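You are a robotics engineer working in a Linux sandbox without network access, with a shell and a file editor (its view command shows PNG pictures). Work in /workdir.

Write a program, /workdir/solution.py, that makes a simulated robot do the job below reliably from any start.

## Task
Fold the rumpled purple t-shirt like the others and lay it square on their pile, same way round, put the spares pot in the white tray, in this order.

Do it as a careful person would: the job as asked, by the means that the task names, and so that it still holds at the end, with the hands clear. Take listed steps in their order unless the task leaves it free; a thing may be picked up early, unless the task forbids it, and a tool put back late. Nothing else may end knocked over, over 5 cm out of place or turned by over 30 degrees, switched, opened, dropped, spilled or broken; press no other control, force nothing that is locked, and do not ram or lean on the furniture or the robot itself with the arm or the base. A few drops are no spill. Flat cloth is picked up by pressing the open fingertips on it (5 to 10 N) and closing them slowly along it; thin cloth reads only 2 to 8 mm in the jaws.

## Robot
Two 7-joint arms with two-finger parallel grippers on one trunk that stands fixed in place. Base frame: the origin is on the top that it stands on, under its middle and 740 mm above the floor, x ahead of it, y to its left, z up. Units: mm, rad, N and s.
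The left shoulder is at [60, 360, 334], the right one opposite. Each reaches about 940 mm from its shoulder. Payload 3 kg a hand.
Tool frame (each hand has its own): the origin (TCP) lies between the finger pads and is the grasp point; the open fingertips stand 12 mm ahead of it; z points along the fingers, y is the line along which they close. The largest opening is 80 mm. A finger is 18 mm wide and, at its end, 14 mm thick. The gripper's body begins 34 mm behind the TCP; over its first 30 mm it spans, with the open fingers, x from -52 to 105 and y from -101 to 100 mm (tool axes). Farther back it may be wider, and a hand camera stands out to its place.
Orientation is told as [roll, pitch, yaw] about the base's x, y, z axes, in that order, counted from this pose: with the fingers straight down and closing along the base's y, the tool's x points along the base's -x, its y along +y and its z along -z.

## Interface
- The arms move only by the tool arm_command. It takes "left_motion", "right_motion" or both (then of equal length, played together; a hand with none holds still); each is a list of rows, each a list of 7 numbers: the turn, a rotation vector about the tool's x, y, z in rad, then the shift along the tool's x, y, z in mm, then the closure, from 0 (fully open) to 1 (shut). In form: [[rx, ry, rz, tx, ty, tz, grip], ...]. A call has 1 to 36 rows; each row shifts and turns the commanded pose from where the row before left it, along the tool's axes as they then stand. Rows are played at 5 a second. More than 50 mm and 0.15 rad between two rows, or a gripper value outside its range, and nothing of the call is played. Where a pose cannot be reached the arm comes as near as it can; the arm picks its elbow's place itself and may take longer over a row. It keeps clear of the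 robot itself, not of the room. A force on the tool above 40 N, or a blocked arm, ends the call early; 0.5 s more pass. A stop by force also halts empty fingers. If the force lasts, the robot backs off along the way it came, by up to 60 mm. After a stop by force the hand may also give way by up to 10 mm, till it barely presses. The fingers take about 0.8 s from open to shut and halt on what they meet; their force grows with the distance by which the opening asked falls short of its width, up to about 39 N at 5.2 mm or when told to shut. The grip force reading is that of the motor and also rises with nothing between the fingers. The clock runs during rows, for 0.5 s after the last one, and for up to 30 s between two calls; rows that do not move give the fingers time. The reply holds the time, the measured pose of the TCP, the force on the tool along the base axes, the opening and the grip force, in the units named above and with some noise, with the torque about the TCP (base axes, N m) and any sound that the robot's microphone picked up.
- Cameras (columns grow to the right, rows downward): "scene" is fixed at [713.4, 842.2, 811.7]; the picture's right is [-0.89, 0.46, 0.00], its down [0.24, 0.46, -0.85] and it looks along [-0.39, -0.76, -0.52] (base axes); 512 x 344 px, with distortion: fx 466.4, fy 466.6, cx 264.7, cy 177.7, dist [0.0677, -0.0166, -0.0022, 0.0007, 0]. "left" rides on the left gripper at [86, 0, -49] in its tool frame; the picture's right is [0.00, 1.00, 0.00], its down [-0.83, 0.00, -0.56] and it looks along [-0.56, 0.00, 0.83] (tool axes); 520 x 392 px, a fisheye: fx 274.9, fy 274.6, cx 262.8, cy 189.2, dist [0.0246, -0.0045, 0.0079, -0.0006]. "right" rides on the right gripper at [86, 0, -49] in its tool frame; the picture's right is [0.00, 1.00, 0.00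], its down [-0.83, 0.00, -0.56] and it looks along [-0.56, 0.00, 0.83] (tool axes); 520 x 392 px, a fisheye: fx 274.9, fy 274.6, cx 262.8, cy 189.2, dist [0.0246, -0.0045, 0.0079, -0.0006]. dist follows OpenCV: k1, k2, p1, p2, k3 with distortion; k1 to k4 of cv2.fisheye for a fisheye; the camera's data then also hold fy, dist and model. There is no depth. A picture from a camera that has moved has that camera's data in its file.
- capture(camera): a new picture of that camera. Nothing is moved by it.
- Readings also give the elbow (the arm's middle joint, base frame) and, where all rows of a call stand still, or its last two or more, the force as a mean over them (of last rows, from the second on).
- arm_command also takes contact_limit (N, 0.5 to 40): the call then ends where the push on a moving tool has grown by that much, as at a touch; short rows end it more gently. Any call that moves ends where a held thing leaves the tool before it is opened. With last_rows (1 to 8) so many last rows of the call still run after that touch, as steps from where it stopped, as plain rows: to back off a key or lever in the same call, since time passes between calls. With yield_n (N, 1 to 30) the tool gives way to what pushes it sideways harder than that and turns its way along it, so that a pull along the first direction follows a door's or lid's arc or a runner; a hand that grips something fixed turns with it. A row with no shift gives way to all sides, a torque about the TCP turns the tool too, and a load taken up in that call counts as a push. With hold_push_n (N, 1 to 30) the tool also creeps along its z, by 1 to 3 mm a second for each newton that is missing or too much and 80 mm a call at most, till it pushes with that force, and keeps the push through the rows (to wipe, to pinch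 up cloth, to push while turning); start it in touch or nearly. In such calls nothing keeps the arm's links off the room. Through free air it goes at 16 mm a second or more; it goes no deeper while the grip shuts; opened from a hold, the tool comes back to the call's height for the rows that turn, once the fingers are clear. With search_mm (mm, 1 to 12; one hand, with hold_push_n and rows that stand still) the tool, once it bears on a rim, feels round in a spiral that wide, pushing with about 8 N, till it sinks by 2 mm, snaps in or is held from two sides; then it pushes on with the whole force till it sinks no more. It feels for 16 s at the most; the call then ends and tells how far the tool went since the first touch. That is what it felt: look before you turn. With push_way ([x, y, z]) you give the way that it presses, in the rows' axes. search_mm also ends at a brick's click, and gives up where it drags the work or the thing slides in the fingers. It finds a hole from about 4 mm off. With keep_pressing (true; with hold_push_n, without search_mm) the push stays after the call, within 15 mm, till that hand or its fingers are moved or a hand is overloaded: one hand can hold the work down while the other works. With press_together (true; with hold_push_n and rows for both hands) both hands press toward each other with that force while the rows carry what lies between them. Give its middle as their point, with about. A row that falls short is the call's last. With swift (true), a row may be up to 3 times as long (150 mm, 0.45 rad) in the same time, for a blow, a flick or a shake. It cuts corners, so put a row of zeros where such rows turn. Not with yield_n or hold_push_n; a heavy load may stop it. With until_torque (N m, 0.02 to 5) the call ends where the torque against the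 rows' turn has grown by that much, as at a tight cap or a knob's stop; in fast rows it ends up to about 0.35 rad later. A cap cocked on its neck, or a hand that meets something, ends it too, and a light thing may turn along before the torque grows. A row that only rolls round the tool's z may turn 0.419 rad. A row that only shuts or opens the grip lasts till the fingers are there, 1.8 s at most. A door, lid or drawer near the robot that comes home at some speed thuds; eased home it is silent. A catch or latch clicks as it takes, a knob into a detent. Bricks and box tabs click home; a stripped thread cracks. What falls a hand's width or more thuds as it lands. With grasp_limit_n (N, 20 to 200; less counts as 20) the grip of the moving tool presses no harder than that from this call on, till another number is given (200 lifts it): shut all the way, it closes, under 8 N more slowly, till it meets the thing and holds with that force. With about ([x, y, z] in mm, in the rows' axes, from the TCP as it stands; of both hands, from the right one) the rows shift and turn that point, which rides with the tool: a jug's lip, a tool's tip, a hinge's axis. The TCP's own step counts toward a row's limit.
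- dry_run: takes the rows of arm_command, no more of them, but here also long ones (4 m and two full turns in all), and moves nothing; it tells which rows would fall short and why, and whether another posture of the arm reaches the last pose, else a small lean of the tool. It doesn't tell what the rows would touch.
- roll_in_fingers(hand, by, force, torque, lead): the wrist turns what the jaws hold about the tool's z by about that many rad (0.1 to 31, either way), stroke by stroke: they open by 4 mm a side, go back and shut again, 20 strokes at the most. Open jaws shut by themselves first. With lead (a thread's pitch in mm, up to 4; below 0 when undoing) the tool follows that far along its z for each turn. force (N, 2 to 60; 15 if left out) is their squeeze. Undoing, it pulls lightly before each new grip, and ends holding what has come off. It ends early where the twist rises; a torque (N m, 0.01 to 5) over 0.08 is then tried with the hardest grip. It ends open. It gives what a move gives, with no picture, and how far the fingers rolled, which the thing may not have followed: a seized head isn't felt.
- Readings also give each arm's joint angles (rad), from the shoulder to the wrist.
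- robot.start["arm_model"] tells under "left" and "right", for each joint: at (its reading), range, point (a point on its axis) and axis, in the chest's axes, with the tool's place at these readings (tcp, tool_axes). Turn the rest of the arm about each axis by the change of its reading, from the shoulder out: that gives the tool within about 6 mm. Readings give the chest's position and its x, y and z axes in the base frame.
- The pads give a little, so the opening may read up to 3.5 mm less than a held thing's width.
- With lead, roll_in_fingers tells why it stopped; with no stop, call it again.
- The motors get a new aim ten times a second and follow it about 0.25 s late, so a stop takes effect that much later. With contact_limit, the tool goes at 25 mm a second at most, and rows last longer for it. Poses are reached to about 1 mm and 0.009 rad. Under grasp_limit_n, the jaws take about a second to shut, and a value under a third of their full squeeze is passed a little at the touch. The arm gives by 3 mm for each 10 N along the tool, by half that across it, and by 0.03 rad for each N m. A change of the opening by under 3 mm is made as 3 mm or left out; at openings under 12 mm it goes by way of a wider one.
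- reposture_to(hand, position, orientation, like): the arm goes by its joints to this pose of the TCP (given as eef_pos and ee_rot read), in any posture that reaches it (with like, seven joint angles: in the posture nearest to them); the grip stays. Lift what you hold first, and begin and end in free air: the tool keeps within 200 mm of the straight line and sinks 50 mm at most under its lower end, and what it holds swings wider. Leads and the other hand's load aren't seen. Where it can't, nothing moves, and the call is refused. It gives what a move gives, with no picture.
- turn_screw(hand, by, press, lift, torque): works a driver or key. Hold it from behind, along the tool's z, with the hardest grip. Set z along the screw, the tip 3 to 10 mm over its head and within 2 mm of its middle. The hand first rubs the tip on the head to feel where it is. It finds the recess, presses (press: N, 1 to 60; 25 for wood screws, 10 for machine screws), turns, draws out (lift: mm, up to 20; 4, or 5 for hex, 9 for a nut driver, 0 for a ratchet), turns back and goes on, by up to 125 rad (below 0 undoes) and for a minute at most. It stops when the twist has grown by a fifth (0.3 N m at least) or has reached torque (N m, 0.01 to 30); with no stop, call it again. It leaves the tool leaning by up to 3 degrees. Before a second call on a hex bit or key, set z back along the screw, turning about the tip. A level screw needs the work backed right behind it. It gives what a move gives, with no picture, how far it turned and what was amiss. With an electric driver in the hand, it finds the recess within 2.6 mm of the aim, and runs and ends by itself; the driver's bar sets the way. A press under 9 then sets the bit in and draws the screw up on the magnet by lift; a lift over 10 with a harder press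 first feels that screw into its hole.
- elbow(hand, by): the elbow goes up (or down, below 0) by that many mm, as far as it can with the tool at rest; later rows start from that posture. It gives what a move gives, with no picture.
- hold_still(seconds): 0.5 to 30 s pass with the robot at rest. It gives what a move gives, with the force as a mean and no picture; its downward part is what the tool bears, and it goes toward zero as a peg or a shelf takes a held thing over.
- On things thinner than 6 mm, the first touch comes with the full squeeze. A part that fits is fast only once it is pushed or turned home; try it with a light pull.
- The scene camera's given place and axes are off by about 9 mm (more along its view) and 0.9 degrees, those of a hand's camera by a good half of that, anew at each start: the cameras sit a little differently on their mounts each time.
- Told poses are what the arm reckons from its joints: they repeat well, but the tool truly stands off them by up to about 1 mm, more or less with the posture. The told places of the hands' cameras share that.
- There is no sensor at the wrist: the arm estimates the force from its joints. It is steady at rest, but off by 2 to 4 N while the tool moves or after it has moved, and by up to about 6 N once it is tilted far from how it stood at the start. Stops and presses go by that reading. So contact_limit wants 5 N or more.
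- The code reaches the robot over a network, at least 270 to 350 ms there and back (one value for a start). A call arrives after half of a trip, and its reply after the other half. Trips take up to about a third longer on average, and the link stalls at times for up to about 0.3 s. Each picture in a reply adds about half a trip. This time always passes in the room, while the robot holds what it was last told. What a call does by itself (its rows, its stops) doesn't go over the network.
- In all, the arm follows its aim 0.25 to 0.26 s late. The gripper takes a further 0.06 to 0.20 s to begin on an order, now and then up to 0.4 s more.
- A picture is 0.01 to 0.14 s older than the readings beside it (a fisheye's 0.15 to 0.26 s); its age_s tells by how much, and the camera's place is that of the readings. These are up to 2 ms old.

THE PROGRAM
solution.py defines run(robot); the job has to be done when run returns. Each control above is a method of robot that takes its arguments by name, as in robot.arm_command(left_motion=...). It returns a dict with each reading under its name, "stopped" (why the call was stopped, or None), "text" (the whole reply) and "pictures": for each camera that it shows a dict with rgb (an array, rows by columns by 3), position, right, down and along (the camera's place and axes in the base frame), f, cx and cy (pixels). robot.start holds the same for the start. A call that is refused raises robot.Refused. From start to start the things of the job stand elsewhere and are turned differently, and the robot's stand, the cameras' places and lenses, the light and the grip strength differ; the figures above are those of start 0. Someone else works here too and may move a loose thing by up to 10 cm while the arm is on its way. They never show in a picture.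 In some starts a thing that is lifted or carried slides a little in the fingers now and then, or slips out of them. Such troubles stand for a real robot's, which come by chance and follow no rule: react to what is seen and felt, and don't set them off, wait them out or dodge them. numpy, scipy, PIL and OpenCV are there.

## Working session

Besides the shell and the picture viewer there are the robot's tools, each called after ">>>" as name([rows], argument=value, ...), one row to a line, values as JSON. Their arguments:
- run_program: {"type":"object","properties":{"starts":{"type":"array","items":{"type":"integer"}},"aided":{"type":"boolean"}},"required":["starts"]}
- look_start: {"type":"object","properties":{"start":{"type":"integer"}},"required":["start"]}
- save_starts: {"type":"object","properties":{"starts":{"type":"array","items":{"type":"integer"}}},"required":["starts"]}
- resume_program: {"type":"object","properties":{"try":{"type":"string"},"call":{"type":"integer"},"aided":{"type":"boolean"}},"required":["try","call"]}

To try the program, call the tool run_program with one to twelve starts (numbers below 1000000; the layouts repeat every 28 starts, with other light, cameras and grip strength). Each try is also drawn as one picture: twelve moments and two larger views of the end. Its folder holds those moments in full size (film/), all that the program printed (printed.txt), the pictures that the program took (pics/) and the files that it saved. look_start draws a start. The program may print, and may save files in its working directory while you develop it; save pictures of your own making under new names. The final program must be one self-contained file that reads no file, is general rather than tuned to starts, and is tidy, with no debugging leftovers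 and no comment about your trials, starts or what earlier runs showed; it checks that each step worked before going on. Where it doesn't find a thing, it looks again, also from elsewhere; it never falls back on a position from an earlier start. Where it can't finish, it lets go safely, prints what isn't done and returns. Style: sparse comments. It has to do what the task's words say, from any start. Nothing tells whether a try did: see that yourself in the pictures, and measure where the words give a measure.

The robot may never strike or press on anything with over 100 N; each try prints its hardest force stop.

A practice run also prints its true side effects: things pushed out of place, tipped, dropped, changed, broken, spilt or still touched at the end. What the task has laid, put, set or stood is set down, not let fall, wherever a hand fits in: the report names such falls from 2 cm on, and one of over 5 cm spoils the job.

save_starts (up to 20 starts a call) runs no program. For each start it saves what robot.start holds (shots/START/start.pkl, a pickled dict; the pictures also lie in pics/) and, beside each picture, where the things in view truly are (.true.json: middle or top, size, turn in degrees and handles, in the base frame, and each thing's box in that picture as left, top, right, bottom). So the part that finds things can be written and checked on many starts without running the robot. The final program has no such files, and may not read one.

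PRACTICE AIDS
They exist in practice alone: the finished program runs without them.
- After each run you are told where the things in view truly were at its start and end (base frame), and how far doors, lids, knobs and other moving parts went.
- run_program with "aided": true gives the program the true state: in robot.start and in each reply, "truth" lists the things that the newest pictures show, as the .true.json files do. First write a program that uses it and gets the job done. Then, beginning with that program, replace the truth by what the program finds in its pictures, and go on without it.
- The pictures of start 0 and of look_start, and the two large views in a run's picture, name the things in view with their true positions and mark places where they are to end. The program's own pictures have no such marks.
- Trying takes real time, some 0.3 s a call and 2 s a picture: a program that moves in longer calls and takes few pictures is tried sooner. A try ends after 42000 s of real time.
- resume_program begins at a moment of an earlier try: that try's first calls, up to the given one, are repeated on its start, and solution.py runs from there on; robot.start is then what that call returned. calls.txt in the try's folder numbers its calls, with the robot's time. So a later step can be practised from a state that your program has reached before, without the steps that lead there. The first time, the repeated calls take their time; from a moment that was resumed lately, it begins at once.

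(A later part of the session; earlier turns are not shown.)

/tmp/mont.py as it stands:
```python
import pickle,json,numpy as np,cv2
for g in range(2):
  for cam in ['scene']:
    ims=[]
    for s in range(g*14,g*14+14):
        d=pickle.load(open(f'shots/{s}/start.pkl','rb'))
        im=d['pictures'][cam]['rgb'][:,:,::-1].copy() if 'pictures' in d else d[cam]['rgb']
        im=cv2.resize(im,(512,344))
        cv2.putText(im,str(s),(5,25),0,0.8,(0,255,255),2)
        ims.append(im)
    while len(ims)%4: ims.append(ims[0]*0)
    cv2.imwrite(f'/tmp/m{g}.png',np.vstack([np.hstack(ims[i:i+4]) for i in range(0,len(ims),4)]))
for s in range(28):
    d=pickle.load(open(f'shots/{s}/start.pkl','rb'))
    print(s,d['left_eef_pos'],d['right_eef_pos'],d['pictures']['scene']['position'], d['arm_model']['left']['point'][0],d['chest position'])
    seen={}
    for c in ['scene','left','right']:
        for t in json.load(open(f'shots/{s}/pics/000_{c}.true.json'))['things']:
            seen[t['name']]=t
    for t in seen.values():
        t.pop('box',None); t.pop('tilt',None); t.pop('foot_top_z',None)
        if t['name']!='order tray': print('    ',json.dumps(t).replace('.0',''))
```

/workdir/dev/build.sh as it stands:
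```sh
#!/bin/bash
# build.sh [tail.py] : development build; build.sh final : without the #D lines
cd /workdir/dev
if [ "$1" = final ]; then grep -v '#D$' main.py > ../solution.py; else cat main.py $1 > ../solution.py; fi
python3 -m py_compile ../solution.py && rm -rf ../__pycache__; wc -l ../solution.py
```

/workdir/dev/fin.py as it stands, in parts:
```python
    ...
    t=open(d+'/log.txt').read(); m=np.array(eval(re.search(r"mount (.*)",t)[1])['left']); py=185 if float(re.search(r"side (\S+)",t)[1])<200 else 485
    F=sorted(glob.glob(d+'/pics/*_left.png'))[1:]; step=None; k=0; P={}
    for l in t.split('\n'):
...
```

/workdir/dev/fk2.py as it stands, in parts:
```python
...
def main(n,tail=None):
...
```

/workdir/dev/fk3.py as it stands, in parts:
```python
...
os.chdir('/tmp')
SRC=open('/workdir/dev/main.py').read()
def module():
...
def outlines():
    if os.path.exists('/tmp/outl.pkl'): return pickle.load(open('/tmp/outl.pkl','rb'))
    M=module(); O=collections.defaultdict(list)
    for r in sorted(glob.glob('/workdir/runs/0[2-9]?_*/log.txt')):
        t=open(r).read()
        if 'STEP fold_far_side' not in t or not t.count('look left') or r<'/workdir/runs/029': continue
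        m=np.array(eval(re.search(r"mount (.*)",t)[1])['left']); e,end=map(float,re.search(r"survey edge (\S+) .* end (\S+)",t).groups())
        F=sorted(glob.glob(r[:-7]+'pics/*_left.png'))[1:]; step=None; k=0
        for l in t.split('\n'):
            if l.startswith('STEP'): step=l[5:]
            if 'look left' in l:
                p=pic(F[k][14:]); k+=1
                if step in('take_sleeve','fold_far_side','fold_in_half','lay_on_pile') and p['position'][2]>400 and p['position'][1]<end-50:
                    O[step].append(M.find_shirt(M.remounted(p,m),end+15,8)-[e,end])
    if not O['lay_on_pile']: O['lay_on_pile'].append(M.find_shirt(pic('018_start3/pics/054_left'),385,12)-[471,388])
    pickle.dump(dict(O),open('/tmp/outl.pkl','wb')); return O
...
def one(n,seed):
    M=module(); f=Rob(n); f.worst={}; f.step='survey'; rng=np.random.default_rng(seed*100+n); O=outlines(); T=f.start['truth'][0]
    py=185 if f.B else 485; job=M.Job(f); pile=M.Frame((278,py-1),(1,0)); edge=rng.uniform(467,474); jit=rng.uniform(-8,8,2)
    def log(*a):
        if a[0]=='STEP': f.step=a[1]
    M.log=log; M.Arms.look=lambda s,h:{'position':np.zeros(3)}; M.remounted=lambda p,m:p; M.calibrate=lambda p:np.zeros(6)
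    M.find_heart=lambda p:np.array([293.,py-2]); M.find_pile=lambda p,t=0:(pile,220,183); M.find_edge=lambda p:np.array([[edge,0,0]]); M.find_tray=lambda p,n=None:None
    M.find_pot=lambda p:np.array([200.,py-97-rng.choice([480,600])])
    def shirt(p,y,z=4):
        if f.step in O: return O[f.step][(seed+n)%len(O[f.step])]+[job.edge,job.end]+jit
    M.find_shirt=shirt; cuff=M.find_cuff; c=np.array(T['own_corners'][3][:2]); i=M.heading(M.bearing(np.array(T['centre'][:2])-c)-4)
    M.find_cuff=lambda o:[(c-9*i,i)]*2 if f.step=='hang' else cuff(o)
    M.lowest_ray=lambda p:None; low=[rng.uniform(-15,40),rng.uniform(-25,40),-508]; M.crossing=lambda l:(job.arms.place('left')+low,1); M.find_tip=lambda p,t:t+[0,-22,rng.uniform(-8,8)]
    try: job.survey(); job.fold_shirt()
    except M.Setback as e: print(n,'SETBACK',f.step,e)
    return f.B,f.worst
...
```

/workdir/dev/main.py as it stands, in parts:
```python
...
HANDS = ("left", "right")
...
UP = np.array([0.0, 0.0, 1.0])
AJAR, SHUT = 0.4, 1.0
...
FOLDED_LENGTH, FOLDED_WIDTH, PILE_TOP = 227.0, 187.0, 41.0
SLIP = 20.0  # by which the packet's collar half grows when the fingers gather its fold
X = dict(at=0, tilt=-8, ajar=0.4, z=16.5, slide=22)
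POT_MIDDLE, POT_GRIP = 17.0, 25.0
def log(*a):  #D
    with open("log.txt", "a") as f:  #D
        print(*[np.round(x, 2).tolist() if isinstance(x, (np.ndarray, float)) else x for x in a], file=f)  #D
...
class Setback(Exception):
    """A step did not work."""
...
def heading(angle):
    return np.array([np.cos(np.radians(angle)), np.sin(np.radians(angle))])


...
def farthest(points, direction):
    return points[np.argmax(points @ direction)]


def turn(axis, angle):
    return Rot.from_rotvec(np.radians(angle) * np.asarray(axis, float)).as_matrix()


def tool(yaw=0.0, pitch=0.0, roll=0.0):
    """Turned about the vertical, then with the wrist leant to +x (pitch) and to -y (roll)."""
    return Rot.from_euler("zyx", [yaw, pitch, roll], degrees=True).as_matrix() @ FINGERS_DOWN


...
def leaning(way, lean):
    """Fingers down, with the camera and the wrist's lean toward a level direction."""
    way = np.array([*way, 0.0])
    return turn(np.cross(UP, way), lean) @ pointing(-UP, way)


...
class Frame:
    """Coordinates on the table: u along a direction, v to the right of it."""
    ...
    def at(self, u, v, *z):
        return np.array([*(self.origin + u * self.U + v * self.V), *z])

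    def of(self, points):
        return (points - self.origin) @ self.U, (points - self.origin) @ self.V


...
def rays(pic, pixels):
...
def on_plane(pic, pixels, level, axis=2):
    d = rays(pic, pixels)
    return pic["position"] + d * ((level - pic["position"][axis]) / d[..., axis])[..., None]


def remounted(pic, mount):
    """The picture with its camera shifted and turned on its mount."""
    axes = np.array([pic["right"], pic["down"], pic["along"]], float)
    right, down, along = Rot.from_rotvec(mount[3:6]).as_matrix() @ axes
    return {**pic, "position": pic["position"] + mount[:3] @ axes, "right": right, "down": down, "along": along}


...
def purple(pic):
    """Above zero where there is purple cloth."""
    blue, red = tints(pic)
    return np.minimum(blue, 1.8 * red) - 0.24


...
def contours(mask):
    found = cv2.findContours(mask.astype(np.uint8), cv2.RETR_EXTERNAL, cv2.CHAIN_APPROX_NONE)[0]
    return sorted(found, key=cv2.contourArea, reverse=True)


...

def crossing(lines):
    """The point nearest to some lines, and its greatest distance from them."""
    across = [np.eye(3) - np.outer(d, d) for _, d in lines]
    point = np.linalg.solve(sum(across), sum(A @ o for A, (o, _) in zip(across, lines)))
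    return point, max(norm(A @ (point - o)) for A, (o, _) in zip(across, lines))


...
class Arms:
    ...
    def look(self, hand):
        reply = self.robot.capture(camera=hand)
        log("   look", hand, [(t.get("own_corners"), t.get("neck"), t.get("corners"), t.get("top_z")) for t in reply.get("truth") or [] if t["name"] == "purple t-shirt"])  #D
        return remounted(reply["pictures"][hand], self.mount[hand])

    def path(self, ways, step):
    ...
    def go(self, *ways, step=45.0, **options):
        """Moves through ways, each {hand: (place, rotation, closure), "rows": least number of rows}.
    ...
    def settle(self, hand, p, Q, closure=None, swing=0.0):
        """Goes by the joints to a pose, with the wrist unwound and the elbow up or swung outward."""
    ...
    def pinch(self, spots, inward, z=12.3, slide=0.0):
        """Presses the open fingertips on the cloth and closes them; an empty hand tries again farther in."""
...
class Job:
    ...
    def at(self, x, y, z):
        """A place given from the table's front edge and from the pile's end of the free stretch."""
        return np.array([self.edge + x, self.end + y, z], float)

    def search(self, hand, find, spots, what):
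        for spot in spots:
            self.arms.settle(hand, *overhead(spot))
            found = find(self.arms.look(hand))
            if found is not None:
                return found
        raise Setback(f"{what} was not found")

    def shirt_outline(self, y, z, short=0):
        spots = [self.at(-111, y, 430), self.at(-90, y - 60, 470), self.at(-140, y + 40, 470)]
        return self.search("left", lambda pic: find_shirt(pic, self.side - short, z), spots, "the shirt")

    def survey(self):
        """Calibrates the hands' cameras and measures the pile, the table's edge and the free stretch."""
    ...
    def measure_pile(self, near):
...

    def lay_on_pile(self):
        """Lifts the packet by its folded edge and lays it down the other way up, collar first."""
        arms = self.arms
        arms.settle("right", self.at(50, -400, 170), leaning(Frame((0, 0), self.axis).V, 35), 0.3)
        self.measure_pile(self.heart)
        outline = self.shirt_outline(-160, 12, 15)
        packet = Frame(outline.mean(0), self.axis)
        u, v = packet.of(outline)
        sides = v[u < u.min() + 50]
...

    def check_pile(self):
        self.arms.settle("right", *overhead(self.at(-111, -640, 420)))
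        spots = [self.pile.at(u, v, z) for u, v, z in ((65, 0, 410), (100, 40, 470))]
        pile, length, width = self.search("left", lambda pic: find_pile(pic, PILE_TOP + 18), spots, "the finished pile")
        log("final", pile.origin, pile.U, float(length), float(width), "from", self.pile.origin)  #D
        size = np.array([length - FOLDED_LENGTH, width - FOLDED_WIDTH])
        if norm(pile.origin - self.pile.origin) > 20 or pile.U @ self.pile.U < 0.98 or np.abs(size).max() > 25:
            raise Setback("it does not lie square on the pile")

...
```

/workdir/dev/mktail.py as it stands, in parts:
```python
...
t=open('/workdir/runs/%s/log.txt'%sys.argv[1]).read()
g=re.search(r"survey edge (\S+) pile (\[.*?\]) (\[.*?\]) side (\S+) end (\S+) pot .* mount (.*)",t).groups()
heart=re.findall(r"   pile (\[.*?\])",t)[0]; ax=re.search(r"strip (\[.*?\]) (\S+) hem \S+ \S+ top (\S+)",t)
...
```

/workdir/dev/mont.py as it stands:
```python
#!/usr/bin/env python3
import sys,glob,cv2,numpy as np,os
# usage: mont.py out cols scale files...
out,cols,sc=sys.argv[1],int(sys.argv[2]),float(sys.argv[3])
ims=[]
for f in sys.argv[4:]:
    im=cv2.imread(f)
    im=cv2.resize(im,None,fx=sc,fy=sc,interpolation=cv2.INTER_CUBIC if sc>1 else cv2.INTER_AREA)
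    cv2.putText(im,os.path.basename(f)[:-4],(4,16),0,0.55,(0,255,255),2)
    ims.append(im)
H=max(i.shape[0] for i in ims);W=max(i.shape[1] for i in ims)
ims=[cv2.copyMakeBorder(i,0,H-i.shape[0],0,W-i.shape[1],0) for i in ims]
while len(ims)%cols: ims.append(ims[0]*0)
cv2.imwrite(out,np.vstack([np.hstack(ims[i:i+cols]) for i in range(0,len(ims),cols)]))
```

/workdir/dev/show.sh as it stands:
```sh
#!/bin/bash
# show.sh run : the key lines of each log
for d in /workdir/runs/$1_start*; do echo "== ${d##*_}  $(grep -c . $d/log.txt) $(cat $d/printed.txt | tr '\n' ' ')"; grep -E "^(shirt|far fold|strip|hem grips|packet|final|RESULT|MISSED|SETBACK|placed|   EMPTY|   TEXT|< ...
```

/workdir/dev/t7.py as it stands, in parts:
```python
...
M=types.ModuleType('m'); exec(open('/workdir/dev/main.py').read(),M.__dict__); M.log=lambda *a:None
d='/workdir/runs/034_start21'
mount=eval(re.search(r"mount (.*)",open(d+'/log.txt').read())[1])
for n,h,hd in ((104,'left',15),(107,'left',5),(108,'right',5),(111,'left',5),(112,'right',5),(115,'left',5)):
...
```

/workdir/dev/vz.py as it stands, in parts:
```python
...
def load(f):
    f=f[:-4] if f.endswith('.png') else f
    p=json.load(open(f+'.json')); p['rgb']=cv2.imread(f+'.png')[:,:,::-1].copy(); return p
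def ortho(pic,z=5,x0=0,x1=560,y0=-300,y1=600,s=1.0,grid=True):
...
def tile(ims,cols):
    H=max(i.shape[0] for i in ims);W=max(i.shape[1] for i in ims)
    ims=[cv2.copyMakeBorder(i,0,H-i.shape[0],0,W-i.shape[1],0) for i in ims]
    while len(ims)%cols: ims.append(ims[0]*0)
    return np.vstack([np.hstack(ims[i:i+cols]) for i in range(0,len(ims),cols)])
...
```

```bash
cd /workdir/dev; python3 - <<'E'
t=open('main.py').read()
a=t.index('    def lay_on_pile(self):'); b=t.index('    def check_pile(self):')
new='''    def measure_packet(self):
        """The folded shirt's frame, from the middle of its fold, its length, and its half widths at both ends."""
        outline = self.shirt_outline(-160, 12, 15)
        packet = Frame(outline.mean(0), self.axis)
        u, v = packet.of(outline)
        sides = v[u < u.min() + 50]
        middle, half = (sides.min() + sides.max()) / 2, np.ptp(sides) / 2
        fold = max(u[np.abs(v - middle - k * (half - 20)) < 10].min() for k in (-1, 1))
        length = packet.of(self.collar)[0] - fold + SLIP
        log("packet", packet.origin, "fold", fold, u.min(), "length", length, "sides", [(round(v[np.abs(u - k) < 10].min()), round(v[np.abs(u - k) < 10].max())) for k in np.arange(fold + 20, u.max() - 10, 35)])  #D
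        if abs(length - FOLDED_LENGTH) > 35 or not 170 < np.ptp(u) < 260 or not 140 < np.ptp(v) < 235:
            raise Setback("the shirt did not fold in half")
        return Frame(packet.at(fold, middle), self.axis), length, half, np.ptp(v[u > fold + 120]) / 2

    def lay_on_pile(self):
        """Lifts the packet by its fold, lets it hang straight and lays it down the other way up, collar first."""
        arms = self.arms
        arms.settle("right", self.at(50, -400, 170), leaning(Frame((0, 0), self.axis).V, 35), 0.3)
        self.measure_pile(self.heart)
        packet, length, half, shoulder = self.measure_packet()
        pile, level, rise = self.pile, PILE_TOP + length, 0.0

        def pair(centre, along, pitch=0, leans=(-14, 35), slope=0, closure=None):
            """Both hands on the fold, the left ahead by the rise along cloth that slopes from the vertical."""
            f = Frame((0, 0), along)
            P = turn(np.cross(UP, [*f.U, 0]), pitch)
            apart = f.at(rise / 2 * heading(slope)[1], 17 - half, rise / 2 * heading(slope)[0])
            return {"left": (centre + apart, P @ leaning(-f.V, leans[0]), closure),
                    "right": (centre - apart, P @ leaning(f.V, leans[1]), closure)}
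        over = pair(packet.at(7, 0, 80), packet.U, -8, closure=AJAR)
        arms.settle("left", over["left"][0] + [40, 0, 60], over["left"][1])
        arms.go(over)
        try:
            arms.pinch({hand: over[hand][0][:2] for hand in HANDS}, packet.U, 16.5, 22)
        except Missed:
            arms.go({"right": (self.at(50, -400, 170),)})
            raise
        arms.go(pair(packet.at(37, 0, 50), packet.U), pair(packet.at(52, 0, 150) + [40, 0, 0], heading(75)),
                pair(pile.at(135, 265, level + 6), heading(55), 10))
        rise, hanging = 12.0, Frame(pile.at(122, 255), heading(5))
        for _ in range(3):
            arms.go(pair(hanging.at(0, 0, level + 35), hanging.U, 10), {"rows": 4})
            corner = find_corner(arms.look("left"), hanging, level + 35 - 190)
            log("hang rise", rise, "corner", corner, "shoulder", shoulder, "half", half)  #D
            if corner is None or abs(shoulder - 3 - corner) < 3:
                break
            rise = np.clip(rise + 1.4 * (shoulder - 3 - corner), -25, 35)

        def laying(share, height, lean, pitch, slope, closure=None):
            centre = pile.at((share - 0.5) * length, 0, PILE_TOP + height * length)
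            return pair(centre, pile.U, pitch, (X["ll"], lean), slope, closure)
        r = X["lr"]
        arms.go(pair(pile.at(52, 85, level + 35), pile.U, 35), laying(0.38, 1.11, r[0], 50, 0), laying(0.09, 1.02, r[0], 60, 0))
        getattr(self, "peek", lambda *c: 0)("scene")  #D
        arms.go(laying(0.09, 0.88, r[0], 60, 0), laying(0.26, 0.76, r[0], 55, 15), laying(0.56, 0.5, r[1], 45, 35),
                laying(0.78, 0.29, r[2], 38, 55), laying(0.9, 0.135, r[2], 35, 80))
        getattr(self, "peek", lambda *c: 0)("scene")  #D
        arms.go({hand: (None, None, 0.55) for hand in HANDS}, laying(1.06, 0.33, 45, 35, 80),
                {"right": (pile.at(152, 285, 220),), "left": (pile.at(162, -35, 220), tool(-70, 35))})

'''
t=t[:a]+new+t[b:]
t=t.replace('X = dict(at=0, tilt=-8, ajar=0.4, z=16.5, slide=22)','X = dict(ll=-12, lr=(36, 38, 40))')
t=t.replace('''def crossing(lines):''','''def find_corner(pic, frame, z):
    """How far to the left the hanging packet's collar half reaches at its lower end."""
    outline = np.concatenate(contours(purple(pic) > 0)[:4] or [np.zeros((1, 1, 2))])[:, 0].astype(float)
    outline = on_plane(pic, outline[rays(pic, outline)[:, 2] < -0.5], z)[:, :2]
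    u, v = frame.of(outline)
    outline = outline[(np.abs(u) < 80) & (v < -30) & (v > -150)]
    if len(outline) > 20:
        return -frame.of(farthest(outline, -frame.V - 0.6 * frame.U))[1]


def crossing(lines):''')
open('main.py','w').write(t)
t=open('fk3.py').read()
t=t.replace("    try: job.survey()","    M.find_corner=lambda *a:rng.uniform(80,100); M.X=eval(os.environ.get('X','M.X')) if hasattr(M,'X') else 0\n    try: job.survey()")
open('fk3.py','w').write(t)
E
for x in 'dict(ll=-12,lr=(36,38,40))' 'dict(ll=-6,lr=(38,40,42))' 'dict(ll=3,lr=(42,43,43))'; do echo $x; X=$x python3 fk3.py 0 3 21 25 4 14 24 | grep -E "lay_on|SETB"; done
```

```text
dict(ll=-12,lr=(36,38,40))
0 SETBACK lay_on_pile the shirt did not fold in half
4 SETBACK lay_on_pile the shirt did not fold in half
24 SETBACK lay_on_pile the shirt did not fold in half
A lay_on_pile l:back=11(s3 c58) arms:S1-h4=-3(s3 c59) l:j4=4(s3 c55) r:table:cam=2(s25 c54)
dict(ll=-6,lr=(38,40,42))
14 SETBACK lay_on_pile the shirt did not fold in half
0 SETBACK lay_on_pile the shirt did not fold in half
4 SETBACK lay_on_pile the shirt did not fold in half
24 SETBACK lay_on_pile the shirt did not fold in half
A lay_on_pile arms:B-B=-4(s3 c56) l:j3=4(s3 c58) l:j4=4(s3 c55) r:table:cam=2(s25 c54)
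dict(ll=3,lr=(42,43,43))
14 SETBACK lay_on_pile the shirt did not fold in half
0 SETBACK lay_on_pile the shirt did not fold in half
4 SETBACK lay_on_pile the shirt did not fold in half
24 SETBACK lay_on_pile the shirt did not fold in half
A lay_on_pile arms:B-B=-3(s3 c56) l:j3=5(s3 c58) l:j4=5(s3 c55) r:table:cam=2(s25 c54)
```

```bash
cd /workdir/dev; python3 - <<'E'
t=open('fk3.py').read()
t=t.replace("SRC=open('/workdir/dev/main.py').read()","SRC=open('/workdir/dev/main.py').read().replace('length = packet.of(self.collar)[0] - fold + SLIP','length = np.random.uniform(220,238)')")
open('fk3.py','w').write(t)
E
V=lay_on python3 fk3.py 3 | cut -c1-200;  V=lay_on python3 fk3.py 14 | cut -c1-200
```

```text
47 lay_on_pile settle r [518,-13,170] q[0.6,0.5,-0.1,1.7,0.4,1.4,-2.6]
48 lay_on_pile  r [518,-13,170] q[0.6,0.5,-0.1,1.7,0.4,1.4,-2.6]
49 lay_on_pile settle l [387,483,311] q[-0.2,-0.2,-0.0,2.3,-0.2,1.6,-0.2]
50 lay_on_pile  l [387,483,311] q[-0.2,-0.2,-0.0,2.3,-0.2,1.6,-0.2]
51 lay_on_pile settle l [400,227,341] q[0.3,-0.2,-0.0,2.2,0.2,1.7,0.3]
52 lay_on_pile settle l [294,194,140] q[0.6,-0.2,0.0,2.9,-0.0,0.8,0.5]
53 lay_on_pile  l [254,194,80] q[0.7,-0.1,0.1,3.0,0.0,0.5,0.5] r [394,171,80] q[0.8,0.7,0.1,1.7,0.6,1.0,-2.6]
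54 lay_on_pile  l [257,216,17] q[0.6,0.2,-0.0,3.0,-0.0,0.3,0.5] r [397,193,16] q[0.8,0.9,0.1,1.6,0.6,1.0,-2.6]
55 lay_on_pile  l [355,260,273] q[2.7,0.6,-2.4,2.7,0.4,1.3,-0.7] r [471,178,273] q[0.8,0.6,-0.0,1.3,0.6,1.5,-1.9]
56 lay_on_pile  l [394,300,308] q[2.8,0.6,-2.6,2.6,0.1,1.3,-1.4] r [406,158,296] q[0.9,0.1,-0.0,2.1,0.9,0.7,-1.3]
57 lay_on_pile  l [394,300,316] q[2.8,0.6,-2.6,2.6,0.1,1.3,-1.4] r [406,158,289] q[0.9,0.2,-0.0,2.1,0.9,0.7,-1.3]
58 lay_on_pile  l [185,555,286] q[2.4,0.5,-2.8,2.8,-0.5,1.7,-2.0] r [185,413,258] q[1.1,0.7,0.2,1.4,1.2,1.0,-0.8]
59 lay_on_pile  l [382,555,74] q[2.4,-0.3,-2.8,2.4,-0.6,1.0,-1.5] r [355,413,69] q[1.1,1.2,0.1,1.1,1.1,0.8,-1.0]
60 lay_on_pile  l [440,519,220] q[2.4,-0.1,-2.7,2.2,-0.2,1.4,-1.4] r [430,199,220] q[0.7,0.5,0.1,1.9,1.2,0.9,-1.3]
A survey r:back=-26(s3 c1) r:side=12(s3 c2)
A lay_diagonal l:back=9(s3 c17)
A spread l:back=15(s3 c23)
A fold_in_half arms:S2-B=36(s3 c45)
A lay_on_pile arms:B2-B=-5(s3 c58) l:j3=4(s3 c58) l:j4=5(s3 c55)
47 lay_on_pile settle r [523,-313,170] q[-0.0,0.3,0.1,2.0,0.1,1.4,-3.0]
48 lay_on_pile  r [523,-313,170] q[-0.0,0.3,0.1,2.0,0.1,1.4,-3.0]
49 lay_on_pile settle l [387,183,311] q[0.4,-0.2,-0.0,2.3,0.2,1.6,0.3]
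50 lay_on_pile  l [387,183,311] q[0.4,-0.2,-0.0,2.3,0.2,1.6,0.3]
51 lay_on_pile settle l [406,-73,341] q[0.8,0.3,-0.0,1.7,0.4,1.6,0.7]
14 SETBACK lay_on_pile the shirt did not fold in half
B hang arms:B-S1=8(s14 c10)
B lay_diagonal arms:box-B=43(s14 c18)
B take_sleeve arms:h0-B=26(s14 c19)
B spread arms:B-B=54(s14 c22)
B fold_in_half arms:B1-S1=30(s14 c42)
```

```bash
cd /workdir/dev; sed -i 's/M.find_shirt(M.remounted(p,m),end+15,8)/M.find_shirt(M.remounted(p,m),end+(-15 if step=="lay_on_pile" else 15),8)/; s/or r<.\/workdir\/runs\/029.: continue/or r<"\/workdir\/runs\/029" or "survey edge" not in t: continue/' fk3.py; rm /tmp/outl.pkl; python3 mktail.py 029_start21 "job.measure_pile = lambda h: 0
job.lay_on_pile(); job.check_pile()"; ./build.sh tail.py; (python3 fk3.py 4 14 24 | grep -E "lay_on|SETB")
```

```text
1049 ../solution.py
B lay_on_pile arms:B-B=8(s24 c59)
```

>>> resume_program(try="029_start21", call=71, aided=true)

```text
start 21: the program ran to its end; ended at 226 s after 23 calls; force stops 0; side effects: none; picture: runs/035_start21/film.png
truly, at the start (base frame, mm): purple t-shirt middle [277.0, 157.0, 22.0], its own corners (two of the hem, then the upper outer ends) [[322.0, 189.0, 3.0], [274.0, 150.0, 2.0], [233.0, 211.0, 1.0], [343.0, 53.0, 2.0]], the middle of its top edge [239.0, 113.0, 2.0], 22% lying open; spares pot middle [104.0, -213.0, 17.0], turned 63.0 degrees; order tray top [321.0, -135.0, 4.0], turned 125.0 degrees; white tray middle [321.0, -135.0, 11.0], turned 125.0 degrees
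truly, at the end (base frame, mm): purple t-shirt middle [289.0, 486.0, 55.0], its own corners (two of the hem, then the upper outer ends) [[190.0, 405.0, 52.0], [192.0, 538.0, 47.0], [221.0, 459.0, 56.0], [239.0, 513.0, 50.0]], the middle of its top edge [183.0, 483.0, 43.0], 27% lying open; spares pot middle [104.0, -213.0, 17.0], turned 63.0 degrees; order tray top [321.0, -135.0, 4.0], turned 125.0 degrees; folded purple t-shirt middle [278.0, 484.0, 31.0], turned 92.0 degrees; folded purple t-shirt middle [267.0, 479.0, 10.0], turned 90.0 degrees; white tray middle [321.0, -135.0, 11.0], turned 125.0 degrees
```

```bash
cd /workdir; d=$(ls -d runs/*_start21 | tail -1); cut -c1-230 $d/log.txt | sed -e 's/np.float64//g' | tail -n +2; python3 dev/mont.py /tmp/m.png 3 1.0 $(ls $d/pics/*.png | tail -n 6)
```

```text
  r settle t=187.6 [522.7, -13.0, 170.2] q [0.5, 0.6, 0.1, 1.7, 0.3, 1.4, -2.6] dev 0.07 None
  r n=1 t=188.6 [522.7, -13.0, 170.2] off [-0.3, -0.39, 0.2] w 55.5 F [-0.1, 1.1, 0.9] q [0.5, 0.6, 0.1, 1.7, 0.3, 1.4, -2.6]
  l settle t=189.6 [405.4, 227.5, 341.3] q [0.3, -0.2, 0.0, 2.2, 0.2, 1.7, 0.2] dev 0.01 None
  l n=1 t=190.7 [405.4, 227.5, 341.3] off [-0.5, 0.11, 0.01] w 47.7 F [-1.3, 2.3, 1.4] q [0.3, -0.2, 0.0, 2.2, 0.2, 1.7, 0.2]
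   look left [([[430.0, 364.0, 2.0], [310.0, 383.0, 22.0], [385.0, 288.0, 5.0], [292.0, 283.0, 18.0]], [365.0, 357.0, 2.0], [[454.0, 345.0, 17.0], [270.0, 388.0, 17.0], [250.0, 199.0, 26.0], [417.0, 166.0, 30.0]], 45.0)]
packet [349.71, 271.05] fold -95.36 -104.78 length 213.88 sides [(-94, 89), (-93, 92), (-96, 93), (-100, 93), (-99, 96)]
  l settle t=193.4 [299.3, 195.6, 139.9] q [0.6, -0.2, -0.0, 2.9, -0.0, 0.8, 0.5] dev 0.01 None
  l n=6 t=195.4 [259.0, 195.9, 80.2] off [-0.94, 0.06, 0.2] w 47.7 F [-0.7, 1.9, 0.9] q [0.7, -0.1, 0.0, 3.0, 0.0, 0.5, 0.5]
  r n=6 t=195.4 [407.2, 172.9, 80.1] off [-0.36, 0.51, 0.1] w 49.6 F [-0.7, -0.6, 1.2] q [0.7, 0.8, 0.2, 1.7, 0.5, 1.0, -2.5]
  l n=12 t=198.7 [264.5, 215.8, 20.1] off [1.1, -1.77, 3.6] w 7.4 F [-1.7, -3.9, 11.8] q [0.6, 0.2, -0.0, 3.0, -0.1, 0.3, 0.5]
  r n=12 t=198.7 [412.3, 194.3, 20.8] off [1.29, 0.19, 4.3] w 8.5 F [-1.5, -3.4, 9.5] q [0.7, 0.9, 0.2, 1.5, 0.5, 1.0, -2.5]
  l n=8 t=201.2 [360.5, 266.8, 261.1] off [-0.5, 0.38, 0.22] w 7.0 F [-2.6, 1.0, 0.0] q [0.3, -0.5, -0.1, 2.7, 0.1, 1.2, -0.4]
  r n=8 t=201.2 [483.7, 180.2, 261.0] off [0.27, -0.49, 0.12] w 7.8 F [0.0, 0.6, -0.5] q [0.7, 0.7, 0.1, 1.3, 0.5, 1.5, -1.8]
  l n=11 t=204.3 [401.6, 307.1, 296.3] off [-0.81, -0.51, 0.42] w 6.7 F [-1.0, -0.7, -0.6] q [0.4, -0.4, -0.1, 2.6, -0.2, 1.3, -1.1]
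  r n=11 t=204.3 [415.3, 158.2, 284.1] off [-0.14, -0.51, 0.22] w 7.8 F [-2.1, -0.3, -0.1] q [0.8, 0.2, 0.1, 2.1, 0.8, 0.7, -1.3]
   look left [([[424.0, 172.0, 94.0], [408.0, 288.0, 96.0], [406.0, 205.0, 138.0], [396.0, 269.0, 165.0]], [389.0, 223.0, 91.0], [[447.0, 148.0, 125.0], [439.0, 330.0, 114.0], [396.0, 326.0, 137.0], [408.0, 137.0, 115.0]], 304.0)]
hang rise 12.0 corner 86.18 shoulder 98.37 half 91.73
  l n=5 t=206.6 [401.4, 307.2, 302.7] off [-1.01, -0.41, 0.39] w 6.7 F [-0.4, 0.5, -1.9] q [0.4, -0.4, -0.1, 2.6, -0.2, 1.3, -1.1]
  r n=5 t=206.6 [415.6, 158.4, 277.6] off [0.16, -0.31, 0.15] w 7.8 F [-2.6, -0.1, 0.7] q [0.8, 0.2, 0.1, 2.1, 0.8, 0.7, -1.3]
   look left [([[421.0, 177.0, 87.0], [403.0, 292.0, 102.0], [407.0, 214.0, 140.0], [392.0, 271.0, 161.0]], [381.0, 235.0, 92.0], [[449.0, 160.0, 119.0], [439.0, 331.0, 121.0], [393.0, 328.0, 129.0], [402.0, 144.0, 149.0]], 309.0)
hang rise 24.87 corner 93.13 shoulder 98.37 half 91.73
  l n=10 t=210.0 [189.1, 556.7, 271.7] off [-0.34, 0.24, 0.11] w 6.3 F [-1.2, 2.3, 1.5] q [0.1, -0.4, -0.5, 2.7, -0.7, 1.8, -1.8]
  r n=10 t=210.0 [194.0, 406.8, 247.2] off [0.08, -0.26, 0.48] w 7.4 F [-1.8, 1.0, 0.2] q [1.0, 0.8, 0.4, 1.4, 1.1, 1.0, -0.8]
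   PEEK [([[164.0, 419.0, 60.0], [167.0, 540.0, 79.0], [159.0, 463.0, 116.0], [161.0, 515.0, 129.0]], [138.0, 491.0, 78.0], [[199.0, 392.0, 248.0], [190.0, 590.0, 97.0], [142.0, 592.0, 124.0], [152.0, 391.0, 81.0]], 277.0)]
  l n=9 t=213.3 [374.8, 561.3, 72.5] off [-0.04, -0.72, 0.47] w 6.3 F [-4.0, 0.7, 1.6] q [0.1, 0.3, -0.5, 2.5, -0.3, 0.9, -1.7]
  r n=9 t=213.3 [354.7, 411.5, 68.5] off [-0.14, -0.39, 0.79] w 7.4 F [-2.0, 0.0, 1.7] q [1.0, 1.2, 0.2, 1.0, 1.0, 0.8, -1.0]
   PEEK [([[187.0, 407.0, 51.0], [191.0, 540.0, 47.0], [219.0, 461.0, 57.0], [237.0, 515.0, 50.0]], [182.0, 485.0, 44.0], [[375.0, 573.0, 74.0], [206.0, 592.0, 61.0], [190.0, 385.0, 60.0], [359.0, 397.0, 72.0]], 85.0)]
  l n=9 t=217.2 [440.3, 523.9, 220.4] off [0.09, -0.33, 0.4] w 36.3 F [-1.1, 2.7, -0.1] q [0.2, 0.1, -0.5, 2.2, -0.1, 1.4, -1.5]
  r n=9 t=217.2 [440.5, 203.6, 219.9] off [0.69, -0.48, -0.1] w 35.5 F [-1.8, 0.4, 1.0] q [0.6, 0.5, 0.2, 1.8, 1.1, 0.9, -1.3]
  r settle t=220.2 [405.4, -252.9, 331.2] q [0.2, -0.2, -0.0, 2.2, 0.1, 1.7, 0.2] dev 0.0 None
  r n=1 t=221.5 [405.6, -252.6, 331.2] off [-0.3, 0.01, -0.09] w 47.4 F [1.3, 0.3, 0.7] q [0.2, -0.2, -0.0, 2.2, 0.1, 1.7, 0.2]
  l settle t=224.2 [388.0, 485.9, 321.7] q [-0.3, -0.2, -0.0, 2.3, -0.2, 1.6, -0.2] dev 0.01 None
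  l n=1 t=225.4 [388.1, 486.0, 321.6] off [-0.1, -0.34, 0.31] w 48.5 F [-0.7, 1.8, -0.3] q [-0.3, -0.2, -0.0, 2.3, -0.2, 1.6, -0.2]
   look left [([[190.0, 405.0, 52.0], [192.0, 538.0, 47.0], [221.0, 459.0, 56.0], [239.0, 513.0, 50.0]], [183.0, 483.0, 43.0], [[388.0, 568.0, 66.0], [206.0, 590.0, 61.0], [193.0, 384.0, 59.0], [376.0, 400.0, 64.0]], 77.0)]
   skew -0.1
final [284.39, 484.59] [-0.08, -1.0] 218.59 216.36 from [279.33, 484.39]
Traceback (most recent call last):
  File "solution.py", line 1046, in run
    job.lay_on_pile(); job.check_pile()
                       ~~~~~~~~~~~~~~^^
  File "solution.py", line 901, in check_pile
    raise Setback("it does not lie square on the pile")
<run_path>.Setback: it does not lie square on the pile
```

View /tmp/m.png

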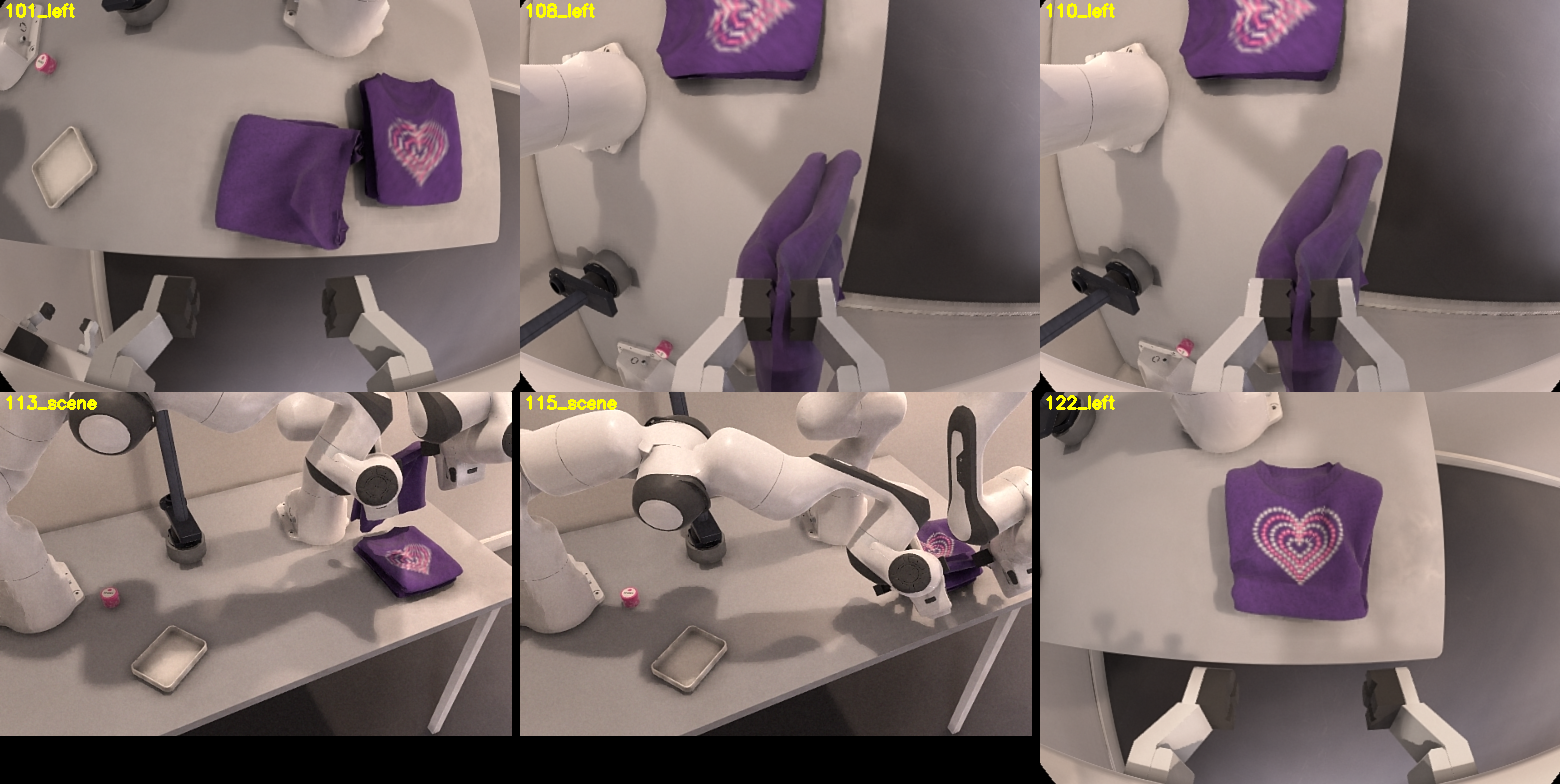

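```bash
cd /workdir/dev; cat > top.py <<'E'
"""top.py try... : the last left picture over the pile, from above at two px a mm, with the pile's outline."""
import sys,glob,re,types,json,numpy as np,cv2
sys.path.insert(0,'/workdir/dev'); import vz
M=types.ModuleType('m'); exec(open('/workdir/dev/main.py').read(),M.__dict__); M.log=lambda *a:None
ims=[]
for d in [x for a in sys.argv[1:] for x in sorted(glob.glob('/workdir/runs/'+(a if 'start' in a else a+'_start*')))]:
    t=open(d+'/log.txt').read(); m=np.array(eval(re.search(r"mount (.*)",t)[1])['left']); py=185 if float(re.search(r"side (\S+)",t)[1])<200 else 485
    p=vz.load(sorted(glob.glob(d+'/pics/*_left.png'))[-1]); p={k:(np.array(v) if isinstance(v,list) else v) for k,v in p.items()}
    im=vz.ortho(M.remounted(p,m),56,135,415,py-130,py+130,1.5,grid=False); im=np.clip((im/255.)**0.7*255,0,255).astype(np.uint8)
    s=im.shape[1]/260; cv2.rectangle(im,(int((130-94)*s),int((275-114-135)*s)),(int((130+94)*s),int((275+114-135)*s)),(0,255,0),1)
    cv2.putText(im,d.split('/')[-1],(5,16),0,0.55,(0,0,255),2); ims.append(im)
cv2.imwrite('/tmp/m.png',vz.tile(ims,min(4,len(ims))))
E
grep -n "def ortho" -A14 vz.py; python3 top.py 035_start21 031_start21 029_start3 028_start25; python3 - <<'E'
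import json
for t in json.load(open('/workdir/shots/21/pics/000_scene.true.json'))['things']: print(t)
E
```

```text
6:def ortho(pic,z=5,x0=0,x1=560,y0=-300,y1=600,s=1.0,grid=True):
7-    X,Y=np.meshgrid(np.arange(x0,x1,1/s),np.arange(y0,y1,1/s),indexing='ij')
8-    uv=project(pic,np.stack([X,Y,X*0+z],-1)).astype(np.float32)
9-    im=cv2.remap(pic['rgb'][:,:,::-1].copy(),uv[...,0],uv[...,1],cv2.INTER_CUBIC)
10-    if grid:
11-        ov=im.copy()
12-        for x in range(int(np.ceil(x0/50))*50,x1,50):
13-            cv2.line(ov,(0,int((x-x0)*s)),(im.shape[1],int((x-x0)*s)),(0,255,0),1)
14-        for y in range(int(np.ceil(y0/50))*50,y1,50):
15-            cv2.line(ov,(int((y-y0)*s),0),(int((y-y0)*s),im.shape[0]),(0,255,0),1)
16-        im=cv2.addWeighted(im,0.8,ov,0.2,0)
17-        for x in range(int(np.ceil(x0/100))*100,x1,100): cv2.putText(im,str(x),(0,int((x-x0)*s)+4),0,0.4,(0,0,200),1)
18-        for y in range(int(np.ceil(y0/100))*100,y1,100): cv2.putText(im,str(y),(int((y-y0)*s)-12,im.shape[0]-4),0,0.4,(0,0,200),1)
19-    return im
20-def tile(ims,cols):
{'name': 'purple t-shirt', 'centre': [277.0, 157.0, 22.0], 'corners': [[382.0, 195.0, 15.0], [255.0, 249.0, 16.0], [179.0, 105.0, 11.0], [355.0, 54.0, 5.0]], 'top_z': 65.0, 'own_corners': [[322.0, 189.0, 3.0], [274.0, 150.0, 2.0], [233.0, 211.0, 1.0], [343.0, 53.0, 2.0]], 'lies_open': 0.22, 'neck': [239.0, 113.0, 2.0], 'box': [247, 170, 336, 251]}
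{'name': 'spares pot', 'centre': [104.0, -213.0, 17.0], 'size': [37.0, 37.0, 33.0], 'yaw': 63.0, 'tilt': 0, 'foot_top_z': [0.0, 33.0], 'box': [100, 195, 120, 215]}
{'name': 'order tray', 'top': [321.0, -135.0, 4.0], 'size': [124.0, 94.0], 'yaw': 125.0}
{'name': 'white tray', 'centre': [321.0, -135.0, 11.0], 'size': [130.0, 100.0, 22.0], 'yaw': 125.0, 'tilt': 0, 'foot_top_z': [0.0, 22.0], 'box': [131, 233, 207, 300]}
```

View /tmp/m.png

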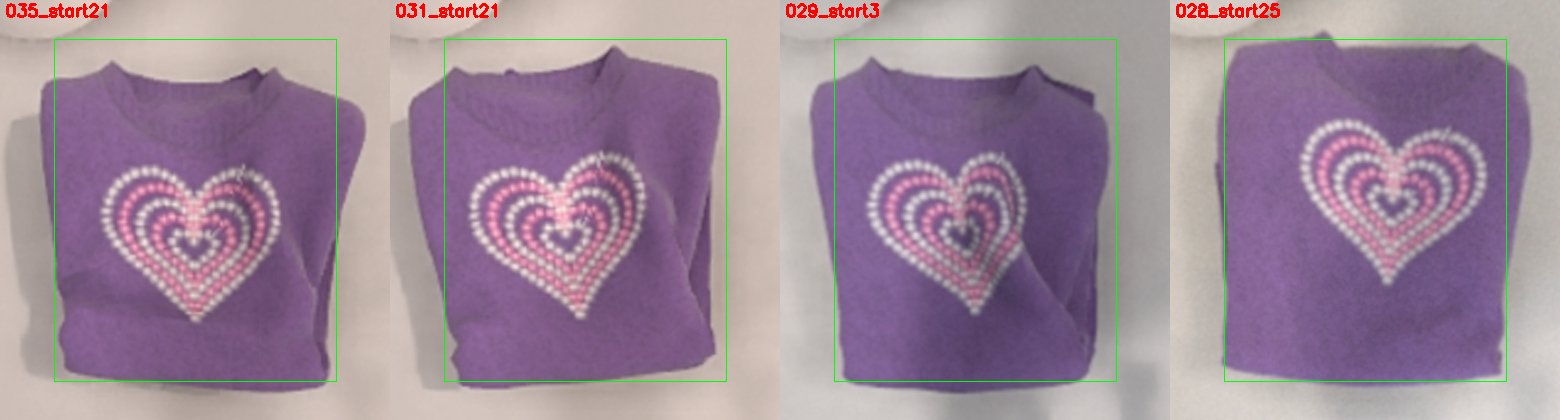

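```bash
cd /workdir/dev; W=230 ./show.sh 029 | grep -E "^(==|shirt|far|strip|packet)"; python3 - <<'E'
t=open('main.py').read()
a=t.index('        arms.go(laying(0.09, 0.88, r[0], 60, 0)'); b=t.index('        arms.go({hand: (None, None, 0.55) for hand in HANDS}, laying(1.06')
t=t[:a]+'''        for w in X["path"]:
            arms.go(laying(*w))
            getattr(self, "peek", lambda *c: 0)("scene")  #D
'''+t[b:]
t=t.replace('X = dict(ll=-12, lr=(36, 38, 40))','X = dict(ll=-12, lr=(36, 38, 40), path=[(0.09, 0.84, 36, 60, 0), (0.2, 0.7, 36, 55, 10), (0.46, 0.48, 38, 48, 25), (0.71, 0.28, 40, 42, 50), (0.91, 0.135, 40, 38, 80)])')
open('main.py','w').write(t)
E
./build.sh tail.py
```

```text
shirt neck [370.2, 65.7] hem [426.0, -389.0] diag 458.1 axis 78.1 near v [-93, -95, -93, -88, -91, -101, -107]
far fold 86.0 release -104.9 -35.1
== start21  176 
shirt neck [373.3, 368.1] hem [424.0, -76.0] diag 447.0 axis 77.7 near v [-100, -95, -92, -87, -88, -101, -102]
far fold 86.0 release -96.3 -42.0
strip [305.7, 2.3] 80.9 hem -40.9 -60.6 top 370.8 sides [(-100, 100), (-95, 97), (-92, 97), (-87, 93), (-85, 94), (-94, 96), (-97, 96)]
packet [347.5, 275.5] fold -99.6 -108.8 length 224.9 sides [(-91, 92), (-90, 94), (-93, 95), (-97, 96), (-96, 99)]
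shirt neck [364.3, 55.3] hem [414.0, -397.0] diag 455.1 axis 77.4 near v [-81, -89, -86, -84, -85, -93, -95]
far fold 92.2 release -96.7 -21.1
shirt neck [352.0, 371.6] hem [424.0, -69.0] diag 446.5 axis 80.4 near v [-102, -97, -94, -86, -82, -90, -90]
far fold 94.9 release -101.7 -26.2
strip [296.5, -5.9] 81.3 hem -36.9 -59.7 top 383.5 sides [(-95, 92), (-93, 97), (-93, 95), (-88, 93), (-85, 92), (-92, 94), (-93, 93)]
== start3  177 
shirt neck [358.3, 345.2] hem [407.0, -89.0] diag 436.9 axis 77.5 near v [-91, -89, -84, -77, -82, -94, -93]
far fold 91.8 release -101.4 -35.5
strip [288.1, -16.5] 79.0 hem -39.5 -59.9 top 370.0 sides [(-91, 91), (-89, 89), (-85, 90), (-78, 91), (-84, 92), (-95, 95), (-92, 95)]
packet [341.9, 250.1] fold -97.7 -101.2 length 223.3 sides [(-84, 89), (-88, 87), (-96, 89), (-100, 91), (-100, 91)]
shirt neck [337.1, 73.8] hem [400.0, -376.0] diag 454.2 axis 79.1 near v [-69, -77, -77, -75, -74, -82, -86]
far fold 103.8 release -101.7 -7.4
strip [288.7, -290.8] 80.5 hem -55.7 -59.8 top 368.2 sides [(-75, 74), (-87, 87), (-90, 89), (-90, 88), (-87, 89), (-94, 94), (-96, 94)]
1049 ../solution.py
```

>>> resume_program(try="029_start21", call=71, aided=true)

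```text
start 21: the program ran to its end; ended at 239 s after 33 calls; force stops 0; side effects: none; picture: runs/036_start21/film.png
truly, at the start (base frame, mm): purple t-shirt middle [277.0, 157.0, 22.0], its own corners (two of the hem, then the upper outer ends) [[322.0, 189.0, 3.0], [274.0, 150.0, 2.0], [233.0, 211.0, 1.0], [343.0, 53.0, 2.0]], the middle of its top edge [239.0, 113.0, 2.0], 22% lying open; spares pot middle [104.0, -213.0, 17.0], turned 63.0 degrees; order tray top [321.0, -135.0, 4.0], turned 125.0 degrees; white tray middle [321.0, -135.0, 11.0], turned 125.0 degrees
truly, at the end (base frame, mm): purple t-shirt middle [290.0, 487.0, 54.0], its own corners (two of the hem, then the upper outer ends) [[188.0, 398.0, 50.0], [204.0, 554.0, 52.0], [226.0, 458.0, 60.0], [244.0, 522.0, 49.0]], the middle of its top edge [182.0, 487.0, 43.0], 28% lying open; spares pot middle [104.0, -213.0, 17.0], turned 63.0 degrees; order tray top [321.0, -135.0, 4.0], turned 125.0 degrees; folded purple t-shirt middle [278.0, 484.0, 31.0], turned 92.0 degrees; folded purple t-shirt middle [268.0, 479.0, 10.0], turned 89.0 degrees; white tray middle [321.0, -135.0, 11.0], turned 125.0 degrees
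```

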